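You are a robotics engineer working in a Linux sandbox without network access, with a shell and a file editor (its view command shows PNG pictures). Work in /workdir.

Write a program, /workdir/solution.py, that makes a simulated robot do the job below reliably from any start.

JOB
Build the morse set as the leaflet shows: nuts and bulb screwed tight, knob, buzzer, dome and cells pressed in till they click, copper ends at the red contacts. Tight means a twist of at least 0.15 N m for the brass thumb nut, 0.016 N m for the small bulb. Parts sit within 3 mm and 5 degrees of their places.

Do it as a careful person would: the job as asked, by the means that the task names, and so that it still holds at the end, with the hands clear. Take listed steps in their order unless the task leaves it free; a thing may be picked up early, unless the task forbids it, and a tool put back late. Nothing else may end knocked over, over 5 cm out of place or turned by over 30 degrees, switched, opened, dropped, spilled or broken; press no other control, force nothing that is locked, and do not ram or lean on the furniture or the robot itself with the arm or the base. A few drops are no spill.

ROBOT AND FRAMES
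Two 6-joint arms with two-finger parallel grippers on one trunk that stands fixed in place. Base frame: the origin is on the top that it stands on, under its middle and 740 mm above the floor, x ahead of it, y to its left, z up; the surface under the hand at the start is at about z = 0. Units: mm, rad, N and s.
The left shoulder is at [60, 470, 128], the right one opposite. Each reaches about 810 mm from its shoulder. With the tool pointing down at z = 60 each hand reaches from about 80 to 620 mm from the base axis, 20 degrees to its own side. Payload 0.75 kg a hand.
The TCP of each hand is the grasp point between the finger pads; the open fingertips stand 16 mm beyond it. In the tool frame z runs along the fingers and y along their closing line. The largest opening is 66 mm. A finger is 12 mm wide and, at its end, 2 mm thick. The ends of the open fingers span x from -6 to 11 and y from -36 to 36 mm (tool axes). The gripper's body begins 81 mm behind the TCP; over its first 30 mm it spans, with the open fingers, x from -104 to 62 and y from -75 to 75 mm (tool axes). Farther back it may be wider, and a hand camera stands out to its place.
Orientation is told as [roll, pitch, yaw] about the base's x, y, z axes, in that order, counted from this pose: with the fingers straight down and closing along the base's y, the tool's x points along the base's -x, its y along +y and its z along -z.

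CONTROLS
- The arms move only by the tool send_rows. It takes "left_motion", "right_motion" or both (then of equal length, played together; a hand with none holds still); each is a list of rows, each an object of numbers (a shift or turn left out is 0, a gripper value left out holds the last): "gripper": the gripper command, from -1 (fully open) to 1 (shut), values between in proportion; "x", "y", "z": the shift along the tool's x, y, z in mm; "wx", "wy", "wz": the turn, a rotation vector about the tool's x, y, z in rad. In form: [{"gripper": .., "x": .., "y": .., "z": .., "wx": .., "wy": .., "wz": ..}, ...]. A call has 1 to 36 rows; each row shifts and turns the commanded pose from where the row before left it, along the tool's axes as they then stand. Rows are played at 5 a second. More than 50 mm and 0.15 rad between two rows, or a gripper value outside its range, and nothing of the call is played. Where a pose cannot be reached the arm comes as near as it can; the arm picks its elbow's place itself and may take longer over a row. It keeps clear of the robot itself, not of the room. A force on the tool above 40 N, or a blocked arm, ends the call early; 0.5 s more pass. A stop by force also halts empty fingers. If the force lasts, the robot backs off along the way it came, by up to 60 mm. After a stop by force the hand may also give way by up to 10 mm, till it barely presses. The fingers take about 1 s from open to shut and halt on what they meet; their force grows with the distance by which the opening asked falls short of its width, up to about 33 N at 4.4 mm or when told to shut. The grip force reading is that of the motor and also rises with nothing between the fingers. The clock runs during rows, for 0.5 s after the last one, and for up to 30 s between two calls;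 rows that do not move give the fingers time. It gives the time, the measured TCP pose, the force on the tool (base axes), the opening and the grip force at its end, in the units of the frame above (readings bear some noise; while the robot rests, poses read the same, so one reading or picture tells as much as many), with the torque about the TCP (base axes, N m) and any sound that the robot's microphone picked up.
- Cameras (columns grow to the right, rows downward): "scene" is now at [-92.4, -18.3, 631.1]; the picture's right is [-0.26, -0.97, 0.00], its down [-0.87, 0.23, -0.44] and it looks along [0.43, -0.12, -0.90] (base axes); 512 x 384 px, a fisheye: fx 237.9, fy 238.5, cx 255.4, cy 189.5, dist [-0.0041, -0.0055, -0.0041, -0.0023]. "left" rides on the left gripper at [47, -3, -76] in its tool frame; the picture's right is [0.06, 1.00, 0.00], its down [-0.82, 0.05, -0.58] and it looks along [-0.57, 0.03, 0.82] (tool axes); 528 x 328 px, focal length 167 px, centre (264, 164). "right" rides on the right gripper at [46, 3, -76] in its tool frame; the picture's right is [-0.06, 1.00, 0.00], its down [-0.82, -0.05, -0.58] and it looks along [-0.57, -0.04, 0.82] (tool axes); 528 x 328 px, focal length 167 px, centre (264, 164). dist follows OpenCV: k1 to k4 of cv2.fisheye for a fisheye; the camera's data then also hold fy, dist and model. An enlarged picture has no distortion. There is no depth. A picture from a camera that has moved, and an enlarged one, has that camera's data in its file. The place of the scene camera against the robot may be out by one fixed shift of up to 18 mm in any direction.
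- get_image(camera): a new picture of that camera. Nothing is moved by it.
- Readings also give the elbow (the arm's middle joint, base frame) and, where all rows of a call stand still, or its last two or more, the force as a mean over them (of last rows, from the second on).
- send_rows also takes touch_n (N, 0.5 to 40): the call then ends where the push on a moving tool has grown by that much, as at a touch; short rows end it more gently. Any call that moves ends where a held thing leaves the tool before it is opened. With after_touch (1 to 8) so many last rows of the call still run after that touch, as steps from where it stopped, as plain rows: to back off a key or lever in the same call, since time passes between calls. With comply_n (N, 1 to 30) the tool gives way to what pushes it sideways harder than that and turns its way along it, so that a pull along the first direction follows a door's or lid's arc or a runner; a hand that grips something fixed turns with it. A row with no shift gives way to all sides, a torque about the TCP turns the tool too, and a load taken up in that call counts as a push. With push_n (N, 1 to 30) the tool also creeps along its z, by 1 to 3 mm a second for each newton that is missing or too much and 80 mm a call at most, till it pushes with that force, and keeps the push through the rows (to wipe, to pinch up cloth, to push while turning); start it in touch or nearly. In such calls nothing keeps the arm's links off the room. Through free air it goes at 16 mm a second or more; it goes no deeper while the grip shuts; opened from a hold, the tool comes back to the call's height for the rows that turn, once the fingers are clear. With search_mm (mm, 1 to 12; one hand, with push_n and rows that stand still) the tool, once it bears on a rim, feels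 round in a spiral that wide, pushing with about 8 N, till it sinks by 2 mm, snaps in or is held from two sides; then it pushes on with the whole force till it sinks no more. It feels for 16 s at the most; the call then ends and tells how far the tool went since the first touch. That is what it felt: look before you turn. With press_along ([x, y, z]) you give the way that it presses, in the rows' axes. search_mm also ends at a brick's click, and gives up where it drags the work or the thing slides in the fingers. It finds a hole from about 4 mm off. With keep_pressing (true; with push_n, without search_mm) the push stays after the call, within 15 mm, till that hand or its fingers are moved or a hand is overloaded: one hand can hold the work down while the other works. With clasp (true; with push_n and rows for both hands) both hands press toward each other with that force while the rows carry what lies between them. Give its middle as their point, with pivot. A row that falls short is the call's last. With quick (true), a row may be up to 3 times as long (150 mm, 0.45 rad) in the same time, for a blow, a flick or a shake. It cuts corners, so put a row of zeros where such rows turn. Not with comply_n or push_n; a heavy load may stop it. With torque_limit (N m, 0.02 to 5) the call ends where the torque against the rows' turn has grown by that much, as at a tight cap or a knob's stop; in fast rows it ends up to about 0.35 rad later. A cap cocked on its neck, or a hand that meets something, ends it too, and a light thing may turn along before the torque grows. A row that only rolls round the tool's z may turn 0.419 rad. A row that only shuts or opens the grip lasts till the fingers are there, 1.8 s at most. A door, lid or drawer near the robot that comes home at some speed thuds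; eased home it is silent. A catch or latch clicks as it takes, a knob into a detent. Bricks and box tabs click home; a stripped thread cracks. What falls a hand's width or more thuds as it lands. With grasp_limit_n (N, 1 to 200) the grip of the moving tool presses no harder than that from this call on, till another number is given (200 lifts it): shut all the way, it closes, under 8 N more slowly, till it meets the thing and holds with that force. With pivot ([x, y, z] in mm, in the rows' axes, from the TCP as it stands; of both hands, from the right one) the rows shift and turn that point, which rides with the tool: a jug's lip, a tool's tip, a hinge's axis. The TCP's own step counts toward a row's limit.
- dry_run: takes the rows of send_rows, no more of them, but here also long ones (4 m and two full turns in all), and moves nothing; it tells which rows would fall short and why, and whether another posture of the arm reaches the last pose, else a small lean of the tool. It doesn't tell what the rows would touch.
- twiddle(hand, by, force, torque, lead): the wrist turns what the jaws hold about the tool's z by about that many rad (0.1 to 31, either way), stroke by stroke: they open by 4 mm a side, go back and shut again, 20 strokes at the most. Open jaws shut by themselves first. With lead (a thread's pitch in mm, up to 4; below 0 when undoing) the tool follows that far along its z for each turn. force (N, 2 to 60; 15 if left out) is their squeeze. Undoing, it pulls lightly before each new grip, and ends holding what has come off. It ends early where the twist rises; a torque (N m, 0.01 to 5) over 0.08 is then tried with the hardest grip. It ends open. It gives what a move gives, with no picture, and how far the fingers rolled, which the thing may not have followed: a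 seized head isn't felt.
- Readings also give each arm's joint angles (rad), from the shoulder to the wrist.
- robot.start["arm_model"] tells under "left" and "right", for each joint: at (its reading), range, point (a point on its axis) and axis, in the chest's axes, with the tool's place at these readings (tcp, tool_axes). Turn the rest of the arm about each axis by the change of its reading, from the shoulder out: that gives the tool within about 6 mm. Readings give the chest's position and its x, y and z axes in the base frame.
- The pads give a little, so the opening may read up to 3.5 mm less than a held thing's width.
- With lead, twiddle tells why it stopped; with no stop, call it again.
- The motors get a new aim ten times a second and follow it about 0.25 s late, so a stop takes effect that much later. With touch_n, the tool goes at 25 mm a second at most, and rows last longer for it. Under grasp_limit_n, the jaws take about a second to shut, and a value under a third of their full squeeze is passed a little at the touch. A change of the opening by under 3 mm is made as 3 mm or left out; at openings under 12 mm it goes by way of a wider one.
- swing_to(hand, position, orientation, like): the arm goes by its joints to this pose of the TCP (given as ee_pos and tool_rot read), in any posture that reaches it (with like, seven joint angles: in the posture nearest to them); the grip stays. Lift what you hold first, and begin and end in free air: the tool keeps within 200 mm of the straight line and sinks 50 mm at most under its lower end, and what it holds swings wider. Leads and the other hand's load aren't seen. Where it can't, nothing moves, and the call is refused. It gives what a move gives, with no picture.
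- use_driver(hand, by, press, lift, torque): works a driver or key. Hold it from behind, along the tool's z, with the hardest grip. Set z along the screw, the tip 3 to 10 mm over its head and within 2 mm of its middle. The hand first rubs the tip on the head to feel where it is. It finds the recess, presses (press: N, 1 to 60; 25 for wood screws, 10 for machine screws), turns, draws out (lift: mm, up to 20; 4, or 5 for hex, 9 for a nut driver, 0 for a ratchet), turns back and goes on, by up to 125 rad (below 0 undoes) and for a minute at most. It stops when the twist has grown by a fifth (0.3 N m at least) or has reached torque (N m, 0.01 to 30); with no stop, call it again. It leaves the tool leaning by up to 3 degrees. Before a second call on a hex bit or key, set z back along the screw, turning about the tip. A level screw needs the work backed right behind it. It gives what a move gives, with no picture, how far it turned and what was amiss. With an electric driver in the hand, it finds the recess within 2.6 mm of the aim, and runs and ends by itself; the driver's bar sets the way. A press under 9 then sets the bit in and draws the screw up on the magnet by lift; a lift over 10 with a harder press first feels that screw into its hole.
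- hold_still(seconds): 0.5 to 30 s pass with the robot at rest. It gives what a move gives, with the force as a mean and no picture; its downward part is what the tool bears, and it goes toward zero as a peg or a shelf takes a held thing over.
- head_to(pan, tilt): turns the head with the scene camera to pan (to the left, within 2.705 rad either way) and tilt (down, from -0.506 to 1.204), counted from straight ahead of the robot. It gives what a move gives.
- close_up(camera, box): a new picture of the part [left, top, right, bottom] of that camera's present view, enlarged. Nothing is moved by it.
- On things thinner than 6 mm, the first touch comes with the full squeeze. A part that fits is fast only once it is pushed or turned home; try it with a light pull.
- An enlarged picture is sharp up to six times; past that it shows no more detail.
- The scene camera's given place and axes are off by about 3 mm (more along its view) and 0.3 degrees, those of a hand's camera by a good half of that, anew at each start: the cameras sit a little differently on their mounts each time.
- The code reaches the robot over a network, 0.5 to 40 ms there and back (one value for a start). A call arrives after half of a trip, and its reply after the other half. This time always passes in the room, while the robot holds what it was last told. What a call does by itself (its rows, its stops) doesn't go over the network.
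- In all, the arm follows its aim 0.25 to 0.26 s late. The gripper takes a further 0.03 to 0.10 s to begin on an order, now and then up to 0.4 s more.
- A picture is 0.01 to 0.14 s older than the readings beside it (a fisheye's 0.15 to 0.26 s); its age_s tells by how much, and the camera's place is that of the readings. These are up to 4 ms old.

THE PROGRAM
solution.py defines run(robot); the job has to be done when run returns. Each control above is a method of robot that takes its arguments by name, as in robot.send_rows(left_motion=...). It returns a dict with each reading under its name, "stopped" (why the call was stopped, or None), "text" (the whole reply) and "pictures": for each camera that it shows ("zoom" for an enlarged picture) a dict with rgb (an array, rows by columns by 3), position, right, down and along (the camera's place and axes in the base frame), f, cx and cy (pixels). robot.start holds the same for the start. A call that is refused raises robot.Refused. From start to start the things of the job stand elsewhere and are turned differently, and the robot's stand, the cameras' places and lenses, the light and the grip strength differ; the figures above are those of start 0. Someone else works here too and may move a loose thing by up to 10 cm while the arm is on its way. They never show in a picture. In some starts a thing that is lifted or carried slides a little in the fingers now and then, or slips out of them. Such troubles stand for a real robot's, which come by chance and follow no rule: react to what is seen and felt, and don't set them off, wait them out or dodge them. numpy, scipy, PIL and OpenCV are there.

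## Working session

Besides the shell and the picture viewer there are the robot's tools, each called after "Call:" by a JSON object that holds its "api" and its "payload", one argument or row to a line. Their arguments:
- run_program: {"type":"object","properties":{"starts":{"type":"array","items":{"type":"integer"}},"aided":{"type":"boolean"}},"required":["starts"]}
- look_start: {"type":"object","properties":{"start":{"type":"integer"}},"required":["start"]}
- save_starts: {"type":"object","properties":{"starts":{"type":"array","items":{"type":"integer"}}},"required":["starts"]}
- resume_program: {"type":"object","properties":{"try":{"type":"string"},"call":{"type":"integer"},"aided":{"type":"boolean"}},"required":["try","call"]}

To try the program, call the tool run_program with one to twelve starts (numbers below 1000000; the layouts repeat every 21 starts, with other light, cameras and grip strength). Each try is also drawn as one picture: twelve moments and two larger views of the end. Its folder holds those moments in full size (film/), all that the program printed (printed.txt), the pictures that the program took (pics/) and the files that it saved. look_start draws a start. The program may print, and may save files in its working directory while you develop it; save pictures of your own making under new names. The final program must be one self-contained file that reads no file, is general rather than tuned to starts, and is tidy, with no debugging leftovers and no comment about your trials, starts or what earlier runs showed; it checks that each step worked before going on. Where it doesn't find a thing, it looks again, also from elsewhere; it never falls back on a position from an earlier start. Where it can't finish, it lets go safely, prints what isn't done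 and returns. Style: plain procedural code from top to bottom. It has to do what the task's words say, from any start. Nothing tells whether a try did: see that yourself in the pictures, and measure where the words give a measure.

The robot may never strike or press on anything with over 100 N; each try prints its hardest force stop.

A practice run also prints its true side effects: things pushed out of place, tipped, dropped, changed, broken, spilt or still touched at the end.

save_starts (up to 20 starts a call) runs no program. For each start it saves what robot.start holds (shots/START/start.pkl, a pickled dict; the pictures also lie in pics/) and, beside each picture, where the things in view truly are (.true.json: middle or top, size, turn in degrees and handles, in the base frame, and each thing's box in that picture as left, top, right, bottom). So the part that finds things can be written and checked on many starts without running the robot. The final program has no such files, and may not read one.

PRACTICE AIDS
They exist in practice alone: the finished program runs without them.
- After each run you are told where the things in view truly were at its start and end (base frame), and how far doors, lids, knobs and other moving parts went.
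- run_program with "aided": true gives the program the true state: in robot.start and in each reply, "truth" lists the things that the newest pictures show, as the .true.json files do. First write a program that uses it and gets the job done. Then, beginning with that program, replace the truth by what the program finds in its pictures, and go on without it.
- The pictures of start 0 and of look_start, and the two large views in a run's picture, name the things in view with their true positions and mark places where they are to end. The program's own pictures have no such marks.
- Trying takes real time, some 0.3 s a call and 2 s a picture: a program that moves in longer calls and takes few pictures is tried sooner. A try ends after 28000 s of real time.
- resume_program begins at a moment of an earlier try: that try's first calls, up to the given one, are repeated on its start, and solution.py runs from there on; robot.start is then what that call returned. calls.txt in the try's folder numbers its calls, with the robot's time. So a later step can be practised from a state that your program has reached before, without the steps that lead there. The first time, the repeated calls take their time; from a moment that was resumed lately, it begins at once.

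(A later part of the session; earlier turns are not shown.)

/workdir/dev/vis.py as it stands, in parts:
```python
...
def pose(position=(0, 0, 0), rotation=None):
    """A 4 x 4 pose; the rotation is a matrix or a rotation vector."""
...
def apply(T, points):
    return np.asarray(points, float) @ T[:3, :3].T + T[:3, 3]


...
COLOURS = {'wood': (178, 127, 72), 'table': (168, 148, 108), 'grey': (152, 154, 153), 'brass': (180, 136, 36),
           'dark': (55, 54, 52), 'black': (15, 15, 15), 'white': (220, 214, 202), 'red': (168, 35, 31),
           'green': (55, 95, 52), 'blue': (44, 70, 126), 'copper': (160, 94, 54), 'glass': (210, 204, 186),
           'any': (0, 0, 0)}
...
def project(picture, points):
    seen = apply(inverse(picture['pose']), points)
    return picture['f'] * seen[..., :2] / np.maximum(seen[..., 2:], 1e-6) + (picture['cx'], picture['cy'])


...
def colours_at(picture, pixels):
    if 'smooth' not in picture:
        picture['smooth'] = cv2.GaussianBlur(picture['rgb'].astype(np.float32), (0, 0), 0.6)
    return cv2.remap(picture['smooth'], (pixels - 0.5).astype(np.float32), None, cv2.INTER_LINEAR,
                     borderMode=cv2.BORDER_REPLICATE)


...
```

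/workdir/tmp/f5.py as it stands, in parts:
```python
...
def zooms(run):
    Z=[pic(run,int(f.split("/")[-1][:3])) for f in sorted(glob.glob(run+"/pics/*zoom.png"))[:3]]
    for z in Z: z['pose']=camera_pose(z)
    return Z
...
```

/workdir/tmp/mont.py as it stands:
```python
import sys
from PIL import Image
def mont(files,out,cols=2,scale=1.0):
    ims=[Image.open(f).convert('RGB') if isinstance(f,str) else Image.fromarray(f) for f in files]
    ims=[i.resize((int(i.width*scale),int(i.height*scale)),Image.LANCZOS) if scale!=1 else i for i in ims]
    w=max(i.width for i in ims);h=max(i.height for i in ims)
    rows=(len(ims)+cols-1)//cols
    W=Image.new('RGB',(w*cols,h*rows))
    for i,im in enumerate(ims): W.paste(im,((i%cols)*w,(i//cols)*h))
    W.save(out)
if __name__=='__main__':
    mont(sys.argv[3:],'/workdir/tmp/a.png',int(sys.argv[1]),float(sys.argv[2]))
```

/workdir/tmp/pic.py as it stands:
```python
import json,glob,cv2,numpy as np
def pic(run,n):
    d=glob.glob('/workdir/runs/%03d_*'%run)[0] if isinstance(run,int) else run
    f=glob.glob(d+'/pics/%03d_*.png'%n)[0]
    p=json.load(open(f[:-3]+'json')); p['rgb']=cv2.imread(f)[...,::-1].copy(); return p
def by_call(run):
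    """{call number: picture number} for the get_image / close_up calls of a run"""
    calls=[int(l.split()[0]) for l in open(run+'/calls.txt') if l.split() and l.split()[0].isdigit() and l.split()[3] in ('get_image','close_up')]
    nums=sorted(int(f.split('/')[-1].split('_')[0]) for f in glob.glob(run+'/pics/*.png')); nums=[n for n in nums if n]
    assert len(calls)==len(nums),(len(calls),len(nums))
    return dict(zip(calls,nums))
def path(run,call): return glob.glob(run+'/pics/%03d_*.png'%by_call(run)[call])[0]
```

Call:
{"api": "run_program", "payload": {
  "starts": [20,44,45,46,47,48,49,50,51,52,53,54]
}}

```text
start 20: the program ran to its end; ended at 986 s after 600 calls; force stops 0; side effects: none; picture: runs/066_start20/film.png
truly, at the start (base frame, mm): morse board middle [176.0, -23.0, 20.0], turned -99.0 degrees; spacer block middle [233.0, 190.0, 10.0], turned 0.0 degrees; brass strip middle [165.0, 265.0, 21.0], turned 0.0 degrees; brass thumb nut middle [153.0, 189.0, 11.0], turned 90.0 degrees; brass thumb nut middle [107.0, 189.0, 11.0], turned 90.0 degrees; round cell middle [227.0, -228.0, 17.0], turned -90.0 degrees; round cell middle [227.0, -298.0, 17.0], turned 90.0 degrees; key knob middle [62.0, 189.0, 15.0], turned 90.0 degrees; buzzer middle [152.0, -223.0, 14.0], turned 90.0 degrees; lamp dome middle [152.0, -303.0, 23.0], turned 90.0 degrees; morse set leaflet middle [444.0, -64.0, 133.0], turned -83.0 degrees; key parts tray middle [165.0, 225.0, 10.0], turned -90.0 degrees; buzzer parts tray middle [177.0, -263.0, 7.0], turned -90.0 degrees; felt disc middle [518.0, -337.0, 680.0], turned 90.0 degrees; disc board middle [590.0, -375.0, 670.0], turned 90.0 degrees; zinc disc middle [590.0, -337.0, 679.0],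 turned 90.0 degrees
truly, at the end (base frame, mm): morse board middle [178.0, -20.0, 20.0], turned -103.0 degrees; spacer block middle [140.0, 58.0, 24.0], turned 78.0 degrees; brass strip middle [127.0, -3.0, 35.0], turned -103.0 degrees; brass thumb nut middle [146.0, 85.0, 39.0], turned 158.0 degrees; brass thumb nut middle [134.0, 31.0, 39.0], turned 154.0 degrees; round cell middle [233.0, 62.0, 34.0], turned -103.0 degrees; round cell middle [220.0, 5.0, 34.0], turned -103.0 degrees; key knob middle [107.0, -91.0, 42.0], turned 107.0 degrees; buzzer middle [211.0, -56.0, 28.0], turned 77.0 degrees; small bulb middle [197.0, -119.0, 37.0], turned 137.0 degrees; lamp dome middle [197.0, -119.0, 41.0], turned 73.0 degrees; orange t-shirt middle [289.0, 547.0, 31.0], its own corners (two of the hem, then the upper outer ends) [[321.0, 558.0, 9.0], [295.0, 565.0, 1.0], [231.0, 633.0, 1.0], [316.0, 447.0, 2.0]], the middle of its top edge [245.0, 530.0, 2.0], 21% lying open; buzzer parts tray middle [177.0, -263.0, 7.0], turned -90.0 degrees; key parts tray middle [165.0, 225.0, 10.0], turned -90.0 degrees; tape measure middle [650.0, -530.0, 33.0], turned -70.0 degrees; magnifying glass middle [630.0, 560.0, 9.0], turned -65.0 degrees
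The morse set is built.

start 44: the program ran to its end; ended at 1019 s after 622 calls; force stops 0; side effects: none; picture: runs/066_start44/film.png
truly, at the start (base frame, mm): morse board middle [159.0, -10.0, 20.0], turned -89.0 degrees; spacer block middle [231.0, 191.0, 10.0], turned 1.0 degrees; brass strip middle [162.0, 265.0, 21.0], turned 1.0 degrees; brass thumb nut middle [151.0, 189.0, 11.0], turned 91.0 degrees; brass thumb nut middle [105.0, 188.0, 11.0], turned 91.0 degrees; round cell middle [227.0, -235.0, 17.0], turned -92.0 degrees; round cell middle [225.0, -305.0, 17.0], turned 88.0 degrees; key knob middle [60.0, 188.0, 15.0], turned 91.0 degrees; buzzer middle [152.0, -227.0, 14.0], turned 88.0 degrees; lamp dome middle [149.0, -307.0, 23.0], turned 88.0 degrees; morse set leaflet middle [435.0, -4.0, 133.0], turned -90.0 degrees; key parts tray middle [163.0, 225.0, 10.0], turned -89.0 degrees; buzzer parts tray middle [176.0, -268.0, 7.0], turned -92.0 degrees
truly, at the end (base frame, mm): morse board middle [162.0, -3.0, 20.0], turned -95.0 degrees; brass strip middle [107.0, 6.0, 35.0], turned -95.0 degrees; brass thumb nut middle [115.0, 96.0, 39.0], turned 165.0 degrees; brass thumb nut middle [110.0, 41.0, 39.0], turned 166.0 degrees; round cell middle [204.0, 86.0, 34.0], turned -94.0 degrees; round cell middle [200.0, 28.0, 34.0], turned -94.0 degrees; key knob middle [99.0, -84.0, 42.0], turned 26.0 degrees; buzzer middle [200.0, -34.0, 28.0], turned 83.0 degrees; lamp dome middle [195.0, -98.0, 41.0], turned 86.0 degrees; orange t-shirt middle [289.0, 547.0, 31.0], its own corners (two of the hem, then the upper outer ends) [[321.0, 558.0, 9.0], [295.0, 565.0, 1.0], [231.0, 633.0, 1.0], [316.0, 447.0, 2.0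]], the middle of its top edge [245.0, 530.0, 2.0], 21% lying open; buzzer parts tray middle [176.0, -268.0, 7.0], turned -92.0 degrees; key parts tray middle [163.0, 225.0, 10.0], turned -89.0 degrees; tape measure middle [650.0, -530.0, 33.0], turned -70.0 degrees; magnifying glass middle [630.0, 560.0, 9.0], turned -65.0 degrees; offcut bin middle [620.0, -680.0, 63.0], turned -90.0 degrees
The morse set is built.

start 45: the program ran to its end; ended at 1117 s after 694 calls; force stops 0; side effects: none; picture: runs/066_start45/film.png
truly, at the start (base frame, mm): morse board middle [158.0, -11.0, 20.0], turned -85.0 degrees; spacer block middle [236.0, 201.0, 10.0], turned 1.0 degrees; brass strip middle [167.0, 275.0, 21.0], turned 1.0 degrees; brass thumb nut middle [156.0, 199.0, 11.0], turned 91.0 degrees; brass thumb nut middle [110.0, 198.0, 11.0], turned 91.0 degrees; round cell middle [227.0, -265.0, 17.0], turned -95.0 degrees; round cell middle [220.0, -335.0, 17.0], turned 85.0 degrees; key knob middle [65.0, 197.0, 15.0], turned 91.0 degrees; buzzer middle [152.0, -253.0, 14.0], turned 85.0 degrees; lamp dome middle [145.0, -333.0, 23.0], turned 85.0 degrees; orange t-shirt middle [289.0, 547.0, 31.0], its own corners (two of the hem, then the upper outer ends) [[321.0, 558.0, 9.0], [295.0, 565.0, 1.0], [231.0, 633.0, 1.0], [316.0, 447.0, 2.0]], the middle of its top edge [245.0, 530.0, 2.0], 21% lying open; morse set leaflet middle [448.0, -119.0, 133.0], turned -80.0 degrees; buzzer parts tray middle [174.0, -295.0, 7.0], turned -95.0 degrees; magnifying glass middle [630.0, 560.0, 9.0], turned -65.0 degrees; tape measure middle [650.0, -530.0, 33.0], turned -70.0 degrees; key parts tray middle [167.0, 235.0, 10.0], turned -89.0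 degrees
truly, at the end (base frame, mm): morse board middle [156.0, -2.0, 20.0], turned -89.0 degrees; spacer block middle [100.0, 64.0, 24.0], turned -89.0 degrees; brass strip middle [100.0, 1.0, 35.0], turned -90.0 degrees; brass thumb nut middle [99.0, 92.0, 39.0], turned 175.0 degrees; brass thumb nut middle [100.0, 37.0, 39.0], turned 174.0 degrees; round cell middle [189.0, 91.0, 34.0], turned -89.0 degrees; round cell middle [190.0, 33.0, 34.0], turned -89.0 degrees; key knob middle [100.0, -89.0, 42.0], turned 121.0 degrees; buzzer middle [196.0, -29.0, 28.0], turned 82.0 degrees; lamp dome middle [198.0, -93.0, 41.0], turned 28.0 degrees; orange t-shirt middle [289.0, 547.0, 31.0], its own corners (two of the hem, then the upper outer ends) [[321.0, 558.0, 9.0], [295.0, 565.0, 1.0], [231.0, 633.0, 1.0], [316.0, 447.0, 2.0]], the middle of its top edge [245.0, 530.0, 2.0], 21% lying open; buzzer parts tray middle [174.0, -295.0, 7.0], turned -95.0 degrees; key parts tray middle [167.0, 235.0, 10.0], turned -89.0 degrees; tape measure middle [650.0, -530.0, 33.0], turned -70.0 degrees; magnifying glass middle [630.0, 560.0, 9.0], turned -65.0 degrees; morse set leaflet middle [448.0, -119.0, 133.0], turned -80.0 degrees
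cell 1: stopped in row 10 (left hand): the held thing left the tool; the commanded pose is now the measured one
The morse set is built.

start 46: the program ran to its end; ended at 1070 s after 675 calls; force stops 0; side effects: none; picture: runs/066_start46/film.png
truly, at the start (base frame, mm): morse board middle [177.0, -18.0, 20.0], turned -94.0 degrees; spacer block middle [245.0, 194.0, 10.0], turned 1.0 degrees; brass strip middle [175.0, 268.0, 21.0], turned 1.0 degrees; brass thumb nut middle [165.0, 191.0, 11.0], turned 91.0 degrees; brass thumb nut middle [119.0, 191.0, 11.0], turned 91.0 degrees; round cell middle [220.0, -255.0, 17.0], turned -88.0 degrees; round cell middle [222.0, -325.0, 17.0], turned 92.0 degrees; key knob middle [74.0, 190.0, 15.0], turned 91.0 degrees; buzzer middle [145.0, -252.0, 14.0], turned 92.0 degrees; lamp dome middle [147.0, -332.0, 23.0], turned 92.0 degrees; morse set leaflet middle [457.0, -56.0, 133.0], turned -93.0 degrees; key parts tray middle [176.0, 228.0, 10.0], turned -89.0 degrees; buzzer parts tray middle [171.0, -292.0, 7.0], turned -88.0 degrees
truly, at the end (base frame, mm): morse board middle [175.0, -14.0, 20.0], turned -97.0 degrees; spacer block middle [128.0, 60.0, 24.0], turned 84.0 degrees; brass strip middle [120.0, -2.0, 35.0], turned -98.0 degrees; brass thumb nut middle [131.0, 87.0, 39.0], turned 150.0 degrees; brass thumb nut middle [125.0, 32.0, 39.0], turned 160.0 degrees; round cell middle [220.0, 74.0, 34.0], turned -96.0 degrees; round cell middle [214.0, 16.0, 34.0], turned -96.0 degrees; key knob middle [108.0, -91.0, 42.0], turned 154.0 degrees; buzzer middle [212.0, -46.0, 28.0], turned 87.0 degrees; lamp dome middle [204.0, -110.0, 41.0], turned 23.0 degrees; orange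 t-shirt middle [289.0, 547.0, 31.0], its own corners (two of the hem, then the upper outer ends) [[321.0, 558.0, 9.0], [295.0, 565.0, 1.0], [231.0, 633.0, 1.0], [316.0, 447.0, 2.0]], the middle of its top edge [245.0, 530.0, 2.0], 21% lying open; buzzer parts tray middle [171.0, -292.0, 7.0], turned -88.0 degrees; key parts tray middle [176.0, 228.0, 10.0], turned -89.0 degrees; magnifying glass middle [630.0, 560.0, 9.0], turned -65.0 degrees; tape measure middle [650.0, -530.0, 33.0], turned -70.0 degrees; offcut bin middle [620.0, -680.0, 63.0], turned -90.0 degrees
The morse set is built.

start 47: the program ran to its end; ended at 55 s after 64 calls; force stops 0; side effects: none; picture: runs/066_start47/film.png
truly, at the start (base frame, mm): morse board middle [179.0, -48.0, 20.0], turned -84.0 degrees; spacer block middle [237.0, 202.0, 10.0], turned 3.0 degrees; brass strip middle [165.0, 273.0, 21.0], turned 3.0 degrees; brass thumb nut middle [157.0, 197.0, 11.0], turned 93.0 degrees; brass thumb nut middle [111.0, 195.0, 11.0], turned 93.0 degrees; round cell middle [224.0, -258.0, 17.0], turned -93.0 degrees; round cell middle [220.0, -328.0, 17.0], turned 87.0 degrees; key knob middle [66.0, 192.0, 15.0], turned 93.0 degrees; buzzer middle [149.0, -249.0, 14.0], turned 87.0 degrees; lamp dome middle [145.0, -329.0, 23.0], turned 87.0 degrees; orange t-shirt middle [289.0, 547.0, 31.0], its own corners (two of the hem, then the upper outer ends) [[321.0, 558.0, 9.0], [295.0, 565.0, 1.0], [231.0, 633.0, 1.0], [316.0, 447.0, 2.0]], the middle of its top edge [245.0, 530.0, 2.0], 21% lying open; morse set leaflet middle [422.0, -126.0, 133.0], turned -87.0 degrees; buzzer parts tray middle [172.0, -290.0, 7.0], turned -93.0 degrees; magnifying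 glass middle [630.0, 560.0, 9.0], turned -65.0 degrees; key parts tray middle [167.0, 233.0, 10.0], turned -87.0 degrees; tape measure middle [650.0, -530.0, 33.0], turned -70.0 degrees
truly, at the end (base frame, mm): morse board middle [179.0, -48.0, 20.0], turned -84.0 degrees; spacer block middle [237.0, 202.0, 10.0], turned 3.0 degrees; brass strip middle [165.0, 273.0, 21.0], turned 3.0 degrees; brass thumb nut middle [157.0, 197.0, 11.0], turned 93.0 degrees; brass thumb nut middle [111.0, 195.0, 11.0], turned 93.0 degrees; round cell middle [224.0, -258.0, 17.0], turned -93.0 degrees; round cell middle [220.0, -328.0, 17.0], turned 87.0 degrees; key knob middle [66.0, 192.0, 15.0], turned 93.0 degrees; buzzer middle [149.0, -249.0, 14.0], turned 87.0 degrees; lamp dome middle [145.0, -329.0, 23.0], turned 87.0 degrees; orange t-shirt middle [289.0, 547.0, 31.0], its own corners (two of the hem, then the upper outer ends) [[321.0, 558.0, 9.0], [295.0, 565.0, 1.0], [231.0, 633.0, 1.0], [316.0, 447.0, 2.0]], the middle of its top edge [245.0, 530.0, 2.0], 21% lying open; buzzer parts tray middle [172.0, -290.0, 7.0], turned -93.0 degrees; key parts tray middle [167.0, 233.0, 10.0], turned -87.0 degrees; morse set leaflet middle [422.0, -126.0, 133.0], turned -87.0 degrees; tape measure middle [650.0, -530.0, 33.0], turned -70.0 degrees; magnifying glass middle [630.0, 560.0, 9.0], turned -65.0 degrees
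spacer: the board is not in sight
spacer: the board is not in sight
spacer: the board is not in sight
spacer: the board is not in sight
spacer: the board is not in sight
spacer: the board is not in sight
spacer: the board is not in sight
spacer: the board is not in sight
Not done: spacer, strip, nut 1, nut 2, knob, buzzer, bulb, dome, cell 1, cell 2

start 48: the program ran to its end; ended at 1011 s after 629 calls; force stops 0; side effects: none; picture: runs/066_start48/film.png
truly, at the start (base frame, mm): morse board middle [180.0, -16.0, 20.0], turned -83.0 degrees; spacer block middle [241.0, 189.0, 10.0], turned -2.0 degrees; brass strip middle [175.0, 266.0, 21.0], turned -2.0 degrees; brass thumb nut middle [161.0, 190.0, 11.0], turned 88.0 degrees; brass thumb nut middle [115.0, 191.0, 11.0], turned 88.0 degrees; round cell middle [225.0, -240.0, 17.0], turned -97.0 degrees; round cell middle [217.0, -310.0, 17.0], turned 83.0 degrees; key knob middle [70.0, 192.0, 15.0], turned 88.0 degrees; buzzer middle [151.0, -227.0, 14.0], turned 83.0 degrees; lamp dome middle [142.0, -306.0, 23.0], turned 83.0 degrees; orange t-shirt middle [289.0, 547.0, 31.0], its own corners (two of the hem, then the upper outer ends) [[321.0, 558.0, 9.0], [295.0, 565.0, 1.0], [231.0, 633.0, 1.0], [316.0, 447.0, 2.0]], the middle of its top edge [245.0, 530.0, 2.0], 21% lying open; magnifying glass middle [630.0, 560.0, 9.0], turned -65.0 degrees; buzzer parts tray middle [171.0, -269.0, 7.0], turned -97.0 degrees; morse set leaflet middle [452.0, 26.0, 133.0], turned -98.0 degrees; key parts tray middle [174.0, 226.0, 10.0], turned -92.0 degrees
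truly, at the end (base frame, mm): morse board middle [176.0, -3.0, 20.0], turned -91.0 degrees; spacer block middle [122.0, 64.0, 24.0], turned -91.0 degrees; brass strip middle [121.0, 2.0, 35.0], turned -91.0 degrees; brass thumb nut middle [123.0, 92.0, 39.0], turned 151.0 degrees; brass thumb nut middle [122.0, 37.0, 39.0], turned 150.0 degrees; round cell middle [213.0, 88.0, 34.0], turned -91.0 degrees; round cell middle [212.0, 30.0, 34.0], turned -90.0 degrees; key knob middle [119.0, -88.0, 42.0], turned 118.0 degrees; buzzer middle [216.0, -32.0, 28.0], turned 82.0 degrees; lamp dome middle [215.0, -96.0, 41.0], turned 85.0 degrees; orange t-shirt middle [289.0, 547.0, 31.0], its own corners (two of the hem, then the upper outer ends) [[321.0, 558.0, 9.0], [295.0, 565.0, 1.0], [231.0, 633.0, 1.0], [316.0, 447.0, 2.0]], the middle of its top edge [245.0, 530.0, 2.0], 21% lying open; buzzer parts tray middle [171.0, -269.0, 7.0], turned -97.0 degrees; key parts tray middle [174.0, 226.0, 10.0], turned -92.0 degrees; magnifying glass middle [630.0, 560.0, 9.0], turned -65.0 degrees; tape measure middle [650.0, -530.0, 33.0], turned -70.0 degrees; offcut bin middle [620.0, -680.0, 63.0], turned -90.0 degrees
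The morse set is built.

start 49: the program ran to its end; ended at 1012 s after 627 calls; force stops 0; side effects: none; picture: runs/066_start49/film.png
truly, at the start (base frame, mm): morse board middle [182.0, -27.0, 20.0], turned -84.0 degrees; spacer block middle [241.0, 198.0, 10.0], turned 1.0 degrees; brass strip middle [171.0, 271.0, 21.0], turned 1.0 degrees; brass thumb nut middle [161.0, 195.0, 11.0], turned 91.0 degrees; brass thumb nut middle [115.0, 194.0, 11.0], turned 91.0 degrees; round cell middle [219.0, -256.0, 17.0], turned -87.0 degrees; round cell middle [223.0, -326.0, 17.0], turned 93.0 degrees; key knob middle [70.0, 193.0, 15.0], turned 91.0 degrees; buzzer middle [144.0, -255.0, 14.0], turned 93.0 degrees; small bulb middle [101.0, -297.0, 19.0], turned 93.0 degrees; lamp dome middle [148.0, -335.0, 23.0], turned 93.0 degrees; orange t-shirt middle [289.0, 547.0, 31.0], its own corners (two of the hem, then the upper outer ends) [[321.0, 558.0, 9.0], [295.0, 565.0, 1.0], [231.0, 633.0, 1.0], [316.0, 447.0, 2.0]], the middle of its top edge [245.0, 530.0, 2.0], 21% lying open; magnifying glass middle [630.0, 560.0, 9.0], turned -65.0 degrees; morse set leaflet middle [427.0, -141.0, 133.0], turned -98.0 degrees; buzzer parts tray middle [171.0, -293.0, 7.0], turned -87.0 degrees; key parts tray middle [172.0, 231.0, 10.0], turned -89.0 degrees
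truly, at the end (base frame, mm): morse board middle [175.0, -20.0, 20.0], turned -93.0 degrees; spacer block middle [124.0, 51.0, 24.0], turned -93.0 degrees; brass strip middle [120.0, -12.0, 35.0], turned -93.0 degrees; brass thumb nut middle [125.0, 78.0, 39.0], turned 169.0 degrees; brass thumb nut middle [122.0, 23.0, 39.0], turned 152.0 degrees; round cell middle [214.0, 70.0, 34.0], turned -93.0 degrees; round cell middle [212.0, 12.0, 34.0], turned -93.0 degrees; key knob middle [115.0, -102.0, 42.0], turned -2.0 degrees; buzzer middle [214.0, -50.0, 28.0], turned 90.0 degrees; lamp dome middle [210.0, -114.0, 41.0], turned 28.0 degrees; orange t-shirt middle [289.0, 547.0, 31.0], its own corners (two of the hem, then the upper outer ends) [[321.0, 558.0, 9.0], [295.0, 565.0, 1.0], [231.0, 633.0, 1.0], [316.0, 447.0, 2.0]], the middle of its top edge [245.0, 530.0, 2.0], 21% lying open; buzzer parts tray middle [171.0, -293.0, 7.0], turned -87.0 degrees; key parts tray middle [172.0, 231.0, 10.0], turned -89.0 degrees; morse set leaflet middle [427.0, -141.0, 133.0], turned -98.0 degrees; tape measure middle [650.0, -530.0, 33.0], turned -70.0 degrees; magnifying glass middle [630.0, 560.0, 9.0], turned -65.0 degrees
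The morse set is built.

start 50: the program ran to its end; ended at 1112 s after 688 calls; force stops 0; side effects: none; picture: runs/066_start50/film.png
truly, at the start (base frame, mm): morse board middle [154.0, -42.0, 20.0], turned -87.0 degrees; spacer block middle [233.0, 190.0, 10.0], turned 0.0 degrees; brass strip middle [165.0, 265.0, 21.0], turned 0.0 degrees; brass thumb nut middle [153.0, 189.0, 11.0], turned 90.0 degrees; brass thumb nut middle [107.0, 189.0, 11.0], turned 90.0 degrees; round cell middle [222.0, -242.0, 17.0], turned -90.0 degrees; round cell middle [222.0, -312.0, 17.0], turned 90.0 degrees; key knob middle [62.0, 189.0, 15.0], turned 90.0 degrees; buzzer middle [147.0, -237.0, 14.0], turned 90.0 degrees; lamp dome middle [147.0, -317.0, 23.0], turned 90.0 degrees; morse set leaflet middle [437.0, -130.0, 133.0], turned -95.0 degrees; key parts tray middle [165.0, 225.0, 10.0], turned -90.0 degrees; tape measure middle [650.0, -530.0, 33.0], turned -70.0 degrees; buzzer parts tray middle [172.0, -277.0, 7.0], turned -90.0 degrees; offcut bin middle [620.0, -680.0, 63.0], turned -90.0 degrees
truly, at the end (base frame, mm): morse board middle [154.0, -32.0, 20.0], turned -92.0 degrees; spacer block middle [101.0, 36.0, 24.0], turned -91.0 degrees; brass strip middle [99.0, -27.0, 35.0], turned -92.0 degrees; brass thumb nut middle [100.0, 9.0, 39.0], turned 99.0 degrees; brass thumb nut middle [101.0, 64.0, 39.0], turned 109.0 degrees; round cell middle [191.0, 58.0, 34.0], turned -92.0 degrees; round cell middle [189.0, 0.0, 34.0], turned -91.0 degrees; key knob middle [95.0, -117.0, 42.0], turned -3.0 degrees; buzzer middle [193.0, -62.0, 28.0], turned 88.0 degrees; lamp dome middle [191.0, -126.0, 41.0], turned 87.0 degrees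; orange t-shirt middle [289.0, 547.0, 31.0], its own corners (two of the hem, then the upper outer ends) [[321.0, 558.0, 9.0], [295.0, 565.0, 1.0], [231.0, 633.0, 1.0], [316.0, 447.0, 2.0]], the middle of its top edge [245.0, 530.0, 2.0], 21% lying open; buzzer parts tray middle [172.0, -276.0, 7.0], turned -90.0 degrees; key parts tray middle [165.0, 225.0, 10.0], turned -90.0 degrees; morse set leaflet middle [437.0, -130.0, 133.0], turned -95.0 degrees; magnifying glass middle [630.0, 560.0, 9.0], turned -65.0 degrees; tape measure middle [650.0, -530.0, 33.0], turned -70.0 degrees
nut 1: the nut is not where it was
The morse set is built.

start 51: the program ran to its end; ended at 1054 s after 675 calls; force stops 0; side effects: none; picture: runs/066_start51/film.png
truly, at the start (base frame, mm): morse board middle [150.0, -55.0, 20.0], turned -89.0 degrees; spacer block middle [233.0, 190.0, 10.0], turned 0.0 degrees; brass strip middle [165.0, 265.0, 21.0], turned 0.0 degrees; brass thumb nut middle [153.0, 189.0, 11.0], turned 90.0 degrees; brass thumb nut middle [107.0, 189.0, 11.0], turned 90.0 degrees; round cell middle [216.0, -253.0, 17.0], turned -85.0 degrees; round cell middle [222.0, -322.0, 17.0], turned 95.0 degrees; key knob middle [62.0, 189.0, 15.0], turned 90.0 degrees; buzzer middle [141.0, -254.0, 14.0], turned 95.0 degrees; lamp dome middle [148.0, -334.0, 23.0], turned 95.0 degrees; orange t-shirt middle [289.0, 547.0, 31.0], its own corners (two of the hem, then the upper outer ends) [[321.0, 558.0, 9.0], [295.0, 565.0, 1.0], [231.0, 633.0, 1.0], [316.0, 447.0, 2.0]], the middle of its top edge [245.0, 530.0, 2.0], 21% lying open; morse set leaflet middle [418.0, -120.0, 133.0], turned -89.0 degrees; buzzer parts tray middle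 [169.0, -292.0, 7.0], turned -85.0 degrees; magnifying glass middle [630.0, 560.0, 9.0], turned -65.0 degrees; tape measure middle [650.0, -530.0, 33.0], turned -70.0 degrees; key parts tray middle [165.0, 225.0, 10.0], turned -90.0 degrees
truly, at the end (base frame, mm): morse board middle [148.0, -51.0, 20.0], turned -93.0 degrees; spacer block middle [97.0, 19.0, 24.0], turned -93.0 degrees; brass strip middle [93.0, -43.0, 35.0], turned -93.0 degrees; brass thumb nut middle [98.0, 47.0, 39.0], turned 150.0 degrees; brass thumb nut middle [95.0, -8.0, 39.0], turned 105.0 degrees; round cell middle [188.0, 39.0, 34.0], turned -93.0 degrees; round cell middle [184.0, -19.0, 34.0], turned -93.0 degrees; key knob middle [88.0, -133.0, 42.0], turned -4.0 degrees; buzzer middle [186.0, -81.0, 28.0], turned 93.0 degrees; lamp dome middle [183.0, -145.0, 41.0], turned 120.0 degrees; orange t-shirt middle [289.0, 547.0, 31.0], its own corners (two of the hem, then the upper outer ends) [[321.0, 558.0, 9.0], [295.0, 565.0, 1.0], [231.0, 633.0, 1.0], [316.0, 447.0, 2.0]], the middle of its top edge [245.0, 530.0, 2.0], 21% lying open; buzzer parts tray middle [169.0, -292.0, 7.0], turned -85.0 degrees; key parts tray middle [165.0, 225.0, 10.0], turned -90.0 degrees; morse set leaflet middle [418.0, -120.0, 133.0], turned -89.0 degrees; tape measure middle [650.0, -530.0, 33.0], turned -70.0 degrees; magnifying glass middle [630.0, 560.0, 9.0], turned -65.0 degrees
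The morse set is built.

start 52: the program ran to its end; ended at 1065 s after 682 calls; force stops 0; side effects: none; picture: runs/066_start52/film.png
truly, at the start (base frame, mm): morse board middle [180.0, -28.0, 20.0], turned -73.0 degrees; spacer block middle [240.0, 198.0, 10.0], turned -1.0 degrees; brass strip middle [174.0, 274.0, 21.0], turned -1.0 degrees; brass thumb nut middle [160.0, 198.0, 11.0], turned 89.0 degrees; brass thumb nut middle [114.0, 199.0, 11.0], turned 89.0 degrees; round cell middle [218.0, -265.0, 17.0], turned -91.0 degrees; round cell middle [217.0, -335.0, 17.0], turned 89.0 degrees; key knob middle [69.0, 200.0, 15.0], turned 89.0 degrees; buzzer middle [143.0, -259.0, 14.0], turned 89.0 degrees; lamp dome middle [142.0, -339.0, 23.0], turned 89.0 degrees; orange t-shirt middle [289.0, 547.0, 31.0], its own corners (two of the hem, then the upper outer ends) [[321.0, 558.0, 9.0], [295.0, 565.0, 1.0], [231.0, 633.0, 1.0], [316.0, 447.0, 2.0]], the middle of its top edge [245.0, 530.0, 2.0], 21% lying open; buzzer parts tray middle [167.0, -300.0, 7.0], turned -91.0 degrees; magnifying glass middle [630.0, 560.0, 9.0], turned -65.0 degrees; key parts tray middle [173.0, 234.0, 10.0], turned -91.0 degrees; morse set leaflet middle [448.0, 65.0, 133.0], turned -88.0 degrees; felt disc middle [518.0, -337.0, 680.0], turned 90.0 degrees
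truly, at the end (base frame, mm): morse board middle [184.0, -11.0, 20.0], turned -81.0 degrees; spacer block middle [119.0, 47.0, 24.0], turned -82.0 degrees; brass strip middle [128.0, -15.0, 35.0], turned -82.0 degrees; brass thumb nut middle [115.0, 75.0, 39.0], turned 135.0 degrees; brass thumb nut middle [123.0, 20.0, 39.0], turned 144.0 degrees; round cell middle [205.0, 85.0, 34.0], turned -81.0 degrees; round cell middle [213.0, 27.0, 34.0], turned -81.0 degrees; key knob middle [141.0, -104.0, 42.0], turned 5.0 degrees; buzzer middle [227.0, -33.0, 28.0], turned 96.0 degrees; lamp dome middle [237.0, -96.0, 41.0], turned 35.0 degrees; orange t-shirt middle [289.0, 547.0, 31.0], its own corners (two of the hem, then the upper outer ends) [[321.0, 558.0, 9.0], [295.0, 565.0, 1.0], [231.0, 633.0, 1.0], [316.0, 447.0, 2.0]], the middle of its top edge [245.0, 530.0, 2.0], 21% lying open; buzzer parts tray middle [167.0, -300.0, 7.0], turned -91.0 degrees; key parts tray middle [173.0, 234.0, 10.0], turned -91.0 degrees; tape measure middle [650.0, -530.0, 33.0], turned -70.0 degrees; magnifying glass middle [630.0, 560.0, 9.0], turned -65.0 degrees; offcut bin middle [620.0, -680.0, 63.0], turned -90.0 degrees
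The morse set is built.

start 53: the program ran to its end; ended at 1069 s after 653 calls; force stops 0; side effects: none; picture: runs/066_start53/film.png
truly, at the start (base frame, mm): morse board middle [173.0, -27.0, 20.0], turned -86.0 degrees; spacer block middle [233.0, 190.0, 10.0], turned 0.0 degrees; brass strip middle [165.0, 265.0, 21.0], turned 0.0 degrees; brass thumb nut middle [153.0, 189.0, 11.0], turned 90.0 degrees; brass thumb nut middle [107.0, 189.0, 11.0], turned 90.0 degrees; round cell middle [222.0, -245.0, 17.0], turned -93.0 degrees; round cell middle [218.0, -315.0, 17.0], turned 87.0 degrees; key knob middle [62.0, 189.0, 15.0], turned 90.0 degrees; buzzer middle [147.0, -237.0, 14.0], turned 87.0 degrees; lamp dome middle [143.0, -317.0, 23.0], turned 87.0 degrees; orange t-shirt middle [289.0, 547.0, 31.0], its own corners (two of the hem, then the upper outer ends) [[321.0, 558.0, 9.0], [295.0, 565.0, 1.0], [231.0, 633.0, 1.0], [316.0, 447.0, 2.0]], the middle of its top edge [245.0, 530.0, 2.0], 21% lying open; tape measure middle [650.0, -530.0, 33.0], turned -70.0 degrees; magnifying glass middle [630.0, 560.0, 9.0], turned -65.0 degrees; buzzer parts tray middle [170.0, -278.0, 7.0], turned -93.0 degrees; offcut bin middle [620.0, -680.0, 63.0], turned -90.0 degrees; felt disc middle [518.0, -337.0, 680.0], turned 90.0 degrees
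truly, at the end (base frame, mm): morse board middle [169.0, -13.0, 20.0], turned -93.0 degrees; spacer block middle [117.0, 57.0, 24.0], turned -93.0 degrees; brass strip middle [115.0, -6.0, 35.0], turned -93.0 degrees; brass thumb nut middle [118.0, 85.0, 39.0], turned 168.0 degrees; brass thumb nut middle [116.0, 30.0, 39.0], turned 151.0 degrees; round cell middle [208.0, 78.0, 34.0], turned -93.0 degrees; round cell middle [205.0, 20.0, 34.0], turned -92.0 degrees; key knob middle [110.0, -96.0, 42.0], turned -4.0 degrees; buzzer middle [207.0, -43.0, 28.0], turned 85.0 degrees; lamp dome middle [204.0, -106.0, 41.0], turned 114.0 degrees; orange t-shirt middle [289.0, 547.0, 31.0], its own corners (two of the hem, then the upper outer ends) [[321.0, 558.0, 9.0], [295.0, 565.0, 1.0], [231.0, 633.0, 1.0], [316.0, 447.0, 2.0]], the middle of its top edge [245.0, 530.0, 2.0], 21% lying open; buzzer parts tray middle [170.0, -278.0, 7.0], turned -93.0 degrees; key parts tray middle [165.0, 225.0, 10.0], turned -90.0 degrees; magnifying glass middle [630.0, 560.0, 9.0], turned -65.0 degrees; tape measure middle [650.0, -530.0, 33.0], turned -70.0 degrees; offcut bin middle [620.0, -680.0, 63.0], turned -90.0 degrees
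The morse set is built.

start 54: the program ran to its end; ended at 999 s after 628 calls; force stops 0; side effects: none; picture: runs/066_start54/film.png
truly, at the start (base frame, mm): morse board middle [170.0, -7.0, 20.0], turned -94.0 degrees; spacer block middle [233.0, 190.0, 10.0], turned 0.0 degrees; brass strip middle [165.0, 265.0, 21.0], turned 0.0 degrees; brass thumb nut middle [153.0, 189.0, 11.0], turned 90.0 degrees; brass thumb nut middle [107.0, 189.0, 11.0], turned 90.0 degrees; round cell middle [224.0, -256.0, 17.0], turned -93.0 degrees; round cell middle [220.0, -326.0, 17.0], turned 87.0 degrees; key knob middle [62.0, 189.0, 15.0], turned 90.0 degrees; buzzer middle [150.0, -247.0, 14.0], turned 87.0 degrees; lamp dome middle [145.0, -327.0, 23.0], turned 87.0 degrees; orange t-shirt middle [289.0, 547.0, 31.0], its own corners (two of the hem, then the upper outer ends) [[321.0, 558.0, 9.0], [295.0, 565.0, 1.0], [231.0, 633.0, 1.0], [316.0, 447.0, 2.0]], the middle of its top edge [245.0, 530.0, 2.0], 21% lying open; magnifying glass middle [630.0, 560.0, 9.0], turned -65.0 degrees; buzzer parts tray middle [172.0, -288.0, 7.0], turned -93.0 degrees; key parts tray middle [165.0, 225.0, 10.0], turned -90.0 degrees; morse set leaflet middle [440.0, 35.0, 133.0], turned -95.0 degrees
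truly, at the end (base frame, mm): morse board middle [168.0, -4.0, 20.0], turned -98.0 degrees; spacer block middle [123.0, 70.0, 24.0], turned 83.0 degrees; brass strip middle [113.0, 8.0, 35.0], turned -99.0 degrees; brass thumb nut middle [126.0, 97.0, 39.0], turned 160.0 degrees; brass thumb nut middle [119.0, 43.0, 39.0], turned 146.0 degrees; round cell middle [215.0, 82.0, 35.0], turned -97.0 degrees; round cell middle [207.0, 24.0, 34.0], turned -98.0 degrees; key knob middle [100.0, -81.0, 42.0], turned 21.0 degrees; buzzer middle [204.0, -37.0, 28.0], turned 80.0 degrees; lamp dome middle [195.0, -101.0, 41.0], turned 17.0 degrees; orange t-shirt middle [289.0, 547.0, 31.0], its own corners (two of the hem, then the upper outer ends) [[321.0, 558.0, 9.0], [295.0, 565.0, 1.0], [231.0, 633.0, 1.0], [316.0, 447.0, 2.0]], the middle of its top edge [245.0, 530.0, 2.0], 21% lying open; buzzer parts tray middle [172.0, -288.0, 7.0], turned -93.0 degrees; key parts tray middle [165.0, 225.0, 10.0], turned -90.0 degrees; magnifying glass middle [630.0, 560.0, 9.0], turned -65.0 degrees; tape measure middle [650.0, -530.0, 33.0], turned -70.0 degrees; offcut bin middle [620.0, -680.0, 63.0], turned -90.0 degrees
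The morse set is built.
```

```bash
cd /workdir; grep "scene board" runs/066_start47/log.txt; for d in runs/066_*; do grep -m1 "scene board" $d/log.txt | cut -c1-20; done | tr '\n' ' '; python tmp/mont.py 3 0.6 runs/066_start47/snap/00[1-3].jpg runs/066_start46/snap/00[1-3].jpg
```

```text
scene board 0.017 [151.1, -433.15, 3.89] 90.402
scene board 0.026 [-4.25, -6.02, -1.48] -1.675
scene board 0.016 [185.69, -459.18, -6.98] 54.91
scene board 0.03 [0.19, -3.43, -0.59] -3.209
scene board 0.026 [3.16, -4.96, 0.44] -0.644
scene board 0.022 [192.94, -461.22, 4.75] 57.219
scene board 0.027 [0.13, -3.86, -0.76] -3.336
scene board 0.022 [2.15, 341.89, 4.1] -91.355
scene board 0.856 [1 scene board 0.857 [1 scene board 0.847 [1 scene board 0.854 [1 scene board 0.017 [1 scene board 0.853 [1 scene board 0.875 [1 scene board 0.877 [1 scene board 0.842 [1 scene board 0.875 [1 scene board 0.873 [1 scene board 0.874 [1 
```

View /workdir/tmp/a.png

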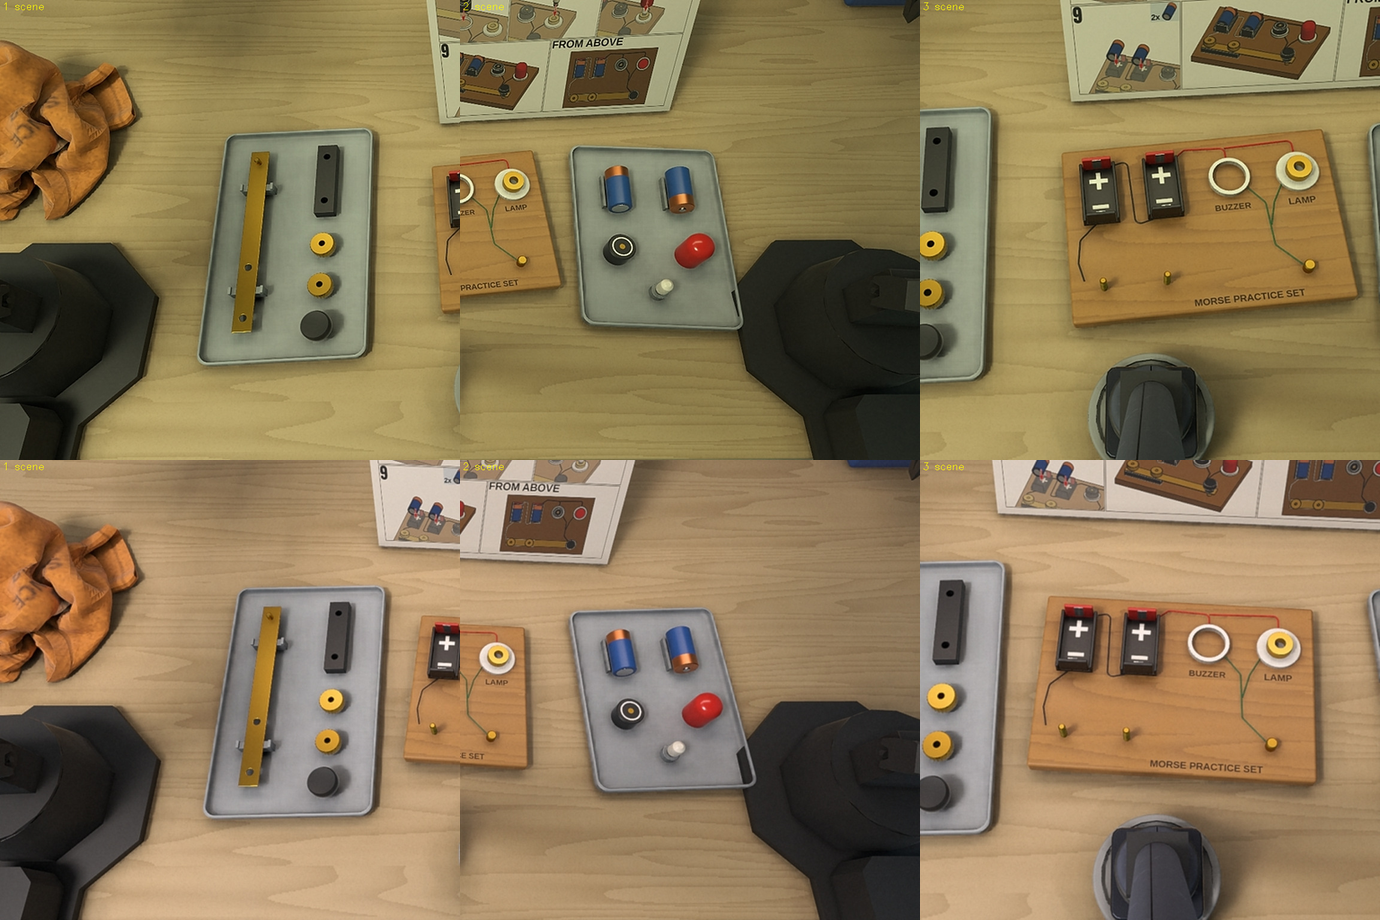

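Call:
{"api": "save_starts", "payload": {
  "starts": [1000,1001,1002,1003,1004,1005,1006,1007,1008,1009,1010,1011,1012,1013,1014,1015,1016,1017,1018,1019]
}}

```text
shots/1000: start.pkl, pics/000_scene.true.json, pics/000_right.true.json, pics/000_left.true.json
shots/1001: start.pkl, pics/000_scene.true.json, pics/000_right.true.json, pics/000_left.true.json
shots/1002: start.pkl, pics/000_scene.true.json, pics/000_right.true.json, pics/000_left.true.json
shots/1003: start.pkl, pics/000_scene.true.json, pics/000_right.true.json, pics/000_left.true.json
shots/1004: start.pkl, pics/000_scene.true.json, pics/000_right.true.json, pics/000_left.true.json
shots/1005: start.pkl, pics/000_scene.true.json, pics/000_right.true.json, pics/000_left.true.json
shots/1006: start.pkl, pics/000_scene.true.json, pics/000_right.true.json, pics/000_left.true.json
shots/1007: start.pkl, pics/000_scene.true.json, pics/000_right.true.json, pics/000_left.true.json
shots/1008: start.pkl, pics/000_scene.true.json, pics/000_right.true.json, pics/000_left.true.json
shots/1009: start.pkl, pics/000_scene.true.json, pics/000_right.true.json, pics/000_left.true.json
shots/1010: start.pkl, pics/000_scene.true.json, pics/000_right.true.json, pics/000_left.true.json
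shots/1011: start.pkl, pics/000_scene.true.json, pics/000_right.true.json, pics/000_left.true.json
shots/1012: start.pkl, pics/000_scene.true.json, pics/000_right.true.json, pics/000_left.true.json
shots/1013: start.pkl, pics/000_scene.true.json, pics/000_right.true.json, pics/000_left.true.json
shots/1014: start.pkl, pics/000_scene.true.json, pics/000_right.true.json, pics/000_left.true.json
shots/1015: start.pkl, pics/000_scene.true.json, pics/000_right.true.json, pics/000_left.true.json
shots/1016: start.pkl, pics/000_scene.true.json, pics/000_right.true.json, pics/000_left.true.json
shots/1017: start.pkl, pics/000_scene.true.json, pics/000_right.true.json, pics/000_left.true.json
shots/1018: start.pkl, pics/000_scene.true.json, pics/000_right.true.json, pics/000_left.true.json
shots/1019: start.pkl, pics/000_scene.true.json, pics/000_right.true.json, pics/000_left.true.json
```

```bash
cd /workdir && cat > tmp/l1.py <<'E'
# colour casts: table median in the scene zooms vs the board's wood
import sys,os,glob; sys.path[:0]=['/workdir/dev','/workdir/tmp']; os.chdir('/workdir/tmp')
from f5 import *
for run in sorted(sum([glob.glob('/workdir/runs/'+s) for s in sys.argv[1:]],[])):
    Z=zooms(run)
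    med=np.median(np.concatenate([z['rgb'].reshape(-1,3) for z in Z]),0)/COLOURS['table']
    import re
    m=re.search(r'scene board (\S+) \[(\S+), (\S+), (\S+)\] (\S+)',open(run+'/log.txt').read()); v=list(map(float,m.groups()))
    B=pose(v[1:4],(0,0,np.radians(v[4])))
    if v[0]<0.4: B=pose((179,-48,9),(0,0,np.radians(-84)))
    spots=apply(B,[(x,y,18) for x in range(-60,41,10) for y in (-30,-20,-10)])
    wood=np.median(colours_at(Z[-1],project(Z[-1],spots)[None])[0],0)/COLOURS['wood']
    print(run[-11:],'wood',wood.round(2),'table/wood',(med/wood).round(2))
E
python tmp/l1.py '066*' '061*'
```

```text
061_start34 wood [1.1  1.13 1.17] table/wood [0.93 0.87 0.8 ]
061_start35 wood [0.99 1.01 1.1 ] table/wood [0.93 0.87 0.81]
061_start36 wood [1.06 1.05 1.1 ] table/wood [0.94 0.87 0.82]
061_start37 wood [1.03 1.06 1.16] table/wood [0.92 0.86 0.78]
061_start38 wood [1.   1.02 1.09] table/wood [0.93 0.87 0.81]
061_start39 wood [1.   1.07 1.16] table/wood [0.92 0.86 0.79]
061_start40 wood [1.12 1.14 1.17] table/wood [0.92 0.86 0.82]
061_start41 wood [0.97 1.03 1.12] table/wood [0.92 0.86 0.79]
061_start42 wood [0.99 1.03 1.08] table/wood [0.92 0.86 0.8 ]
061_start43 wood [1.05 1.09 1.16] table/wood [0.9  0.84 0.78]
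066_start20 wood [1.08 1.09 1.16] table/wood [0.92 0.85 0.78]
066_start44 wood [0.92 0.94 0.99] table/wood [0.91 0.85 0.79]
066_start45 wood [0.85 0.93 1.02] table/wood [0.92 0.86 0.8 ]
066_start46 wood [1.05 1.05 1.15] table/wood [0.92 0.86 0.8 ]
066_start47 wood [0.93 0.98 0.88] table/wood [0.92 0.86 0.79]
066_start48 wood [0.88 0.89 0.94] table/wood [0.92 0.86 0.78]
066_start49 wood [1.03 1.04 1.09] table/wood [0.92 0.86 0.8 ]
066_start50 wood [1.07 1.11 1.18] table/wood [0.93 0.87 0.82]
066_start51 wood [0.94 0.96 1.03] table/wood [0.93 0.87 0.82]
066_start52 wood [1.07 1.11 1.22] table/wood [0.92 0.86 0.8 ]
066_start53 wood [1.07 1.13 1.26] table/wood [0.91 0.85 0.78]
066_start54 wood [1.05 1.08 1.17] table/wood [0.92 0.85 0.78]
```

```bash
cd /workdir && cat > tmp/l2.py <<'E'
import sys,glob,cv2,numpy as np
rows=[]
for d in sorted(glob.glob('/workdir/shots/*'),key=lambda s:int(s.split('/')[-1])):
    n=int(d.split('/')[-1])
    v=[]
    for c in ('scene','left','right'):
        im=cv2.imread(d+'/pics/000_%s.png'%c)[...,::-1]
        im=im[110:260,150:360] if c=='scene' else im[:120]
        v.append(np.median(im.reshape(-1,3),0))
    rows.append((n,np.array(v)))
A=np.array([r[1] for r in rows]); ref=np.median(A,0)
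for n,v in rows:
    r=v/ref; ch=r/r.mean(1,keepdims=True)
    if np.abs(ch[0]-1).max()>0.06 or abs(r[0].mean()-1)>0.16: print(n,r.round(2).tolist())
print(len(rows),ref)
E
python tmp/l2.py; python - <<'E'
import cv2,numpy as np,glob
fs=['/workdir/shots/%d/pics/000_scene.png'%n for n in range(1000,1020)]
ims=[cv2.resize(cv2.imread(f)[60:330,90:420],(264,216),interpolation=cv2.INTER_AREA) for f in fs]
cv2.imwrite('/workdir/tmp/a.png',np.vstack([np.hstack(ims[i:i+5]) for i in range(0,20,5)]))
E
```

```text
1 [[1.17, 1.16, 1.16], [0.96, 0.97, 0.97], [0.93, 0.92, 0.99]]
2 [[0.8, 0.94, 1.0], [1.03, 1.01, 0.98], [1.05, 1.03, 0.99]]
9 [[1.02, 1.15, 1.48], [1.03, 1.03, 1.02], [0.89, 0.92, 0.97]]
11 [[0.97, 1.1, 1.42], [0.88, 1.0, 1.03], [1.13, 1.06, 1.0]]
13 [[1.0, 1.11, 1.26], [0.95, 0.92, 0.9], [0.9, 0.91, 1.02]]
17 [[1.1, 1.14, 1.24], [1.09, 1.08, 1.06], [0.83, 0.88, 1.03]]
1000 [[1.27, 1.25, 1.27], [0.98, 1.0, 1.0], [1.05, 1.08, 1.14]]
1005 [[0.97, 0.94, 0.87], [0.96, 0.97, 0.92], [1.29, 1.27, 1.22]]
1007 [[0.92, 1.02, 1.02], [1.0, 0.97, 0.9], [1.09, 1.06, 1.03]]
1012 [[1.33, 1.25, 1.22], [1.09, 1.08, 1.06], [1.01, 1.0, 1.16]]
1016 [[0.83, 1.01, 0.98], [0.99, 0.98, 0.93], [0.92, 0.91, 0.9]]
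1017 [[1.16, 1.19, 1.25], [1.0, 1.0, 1.01], [1.0, 0.98, 1.0]]
40 [[151.5 131.5 100.5]
 [157.  135.5 108.5]
 [150.  132.5 101.5]]
```

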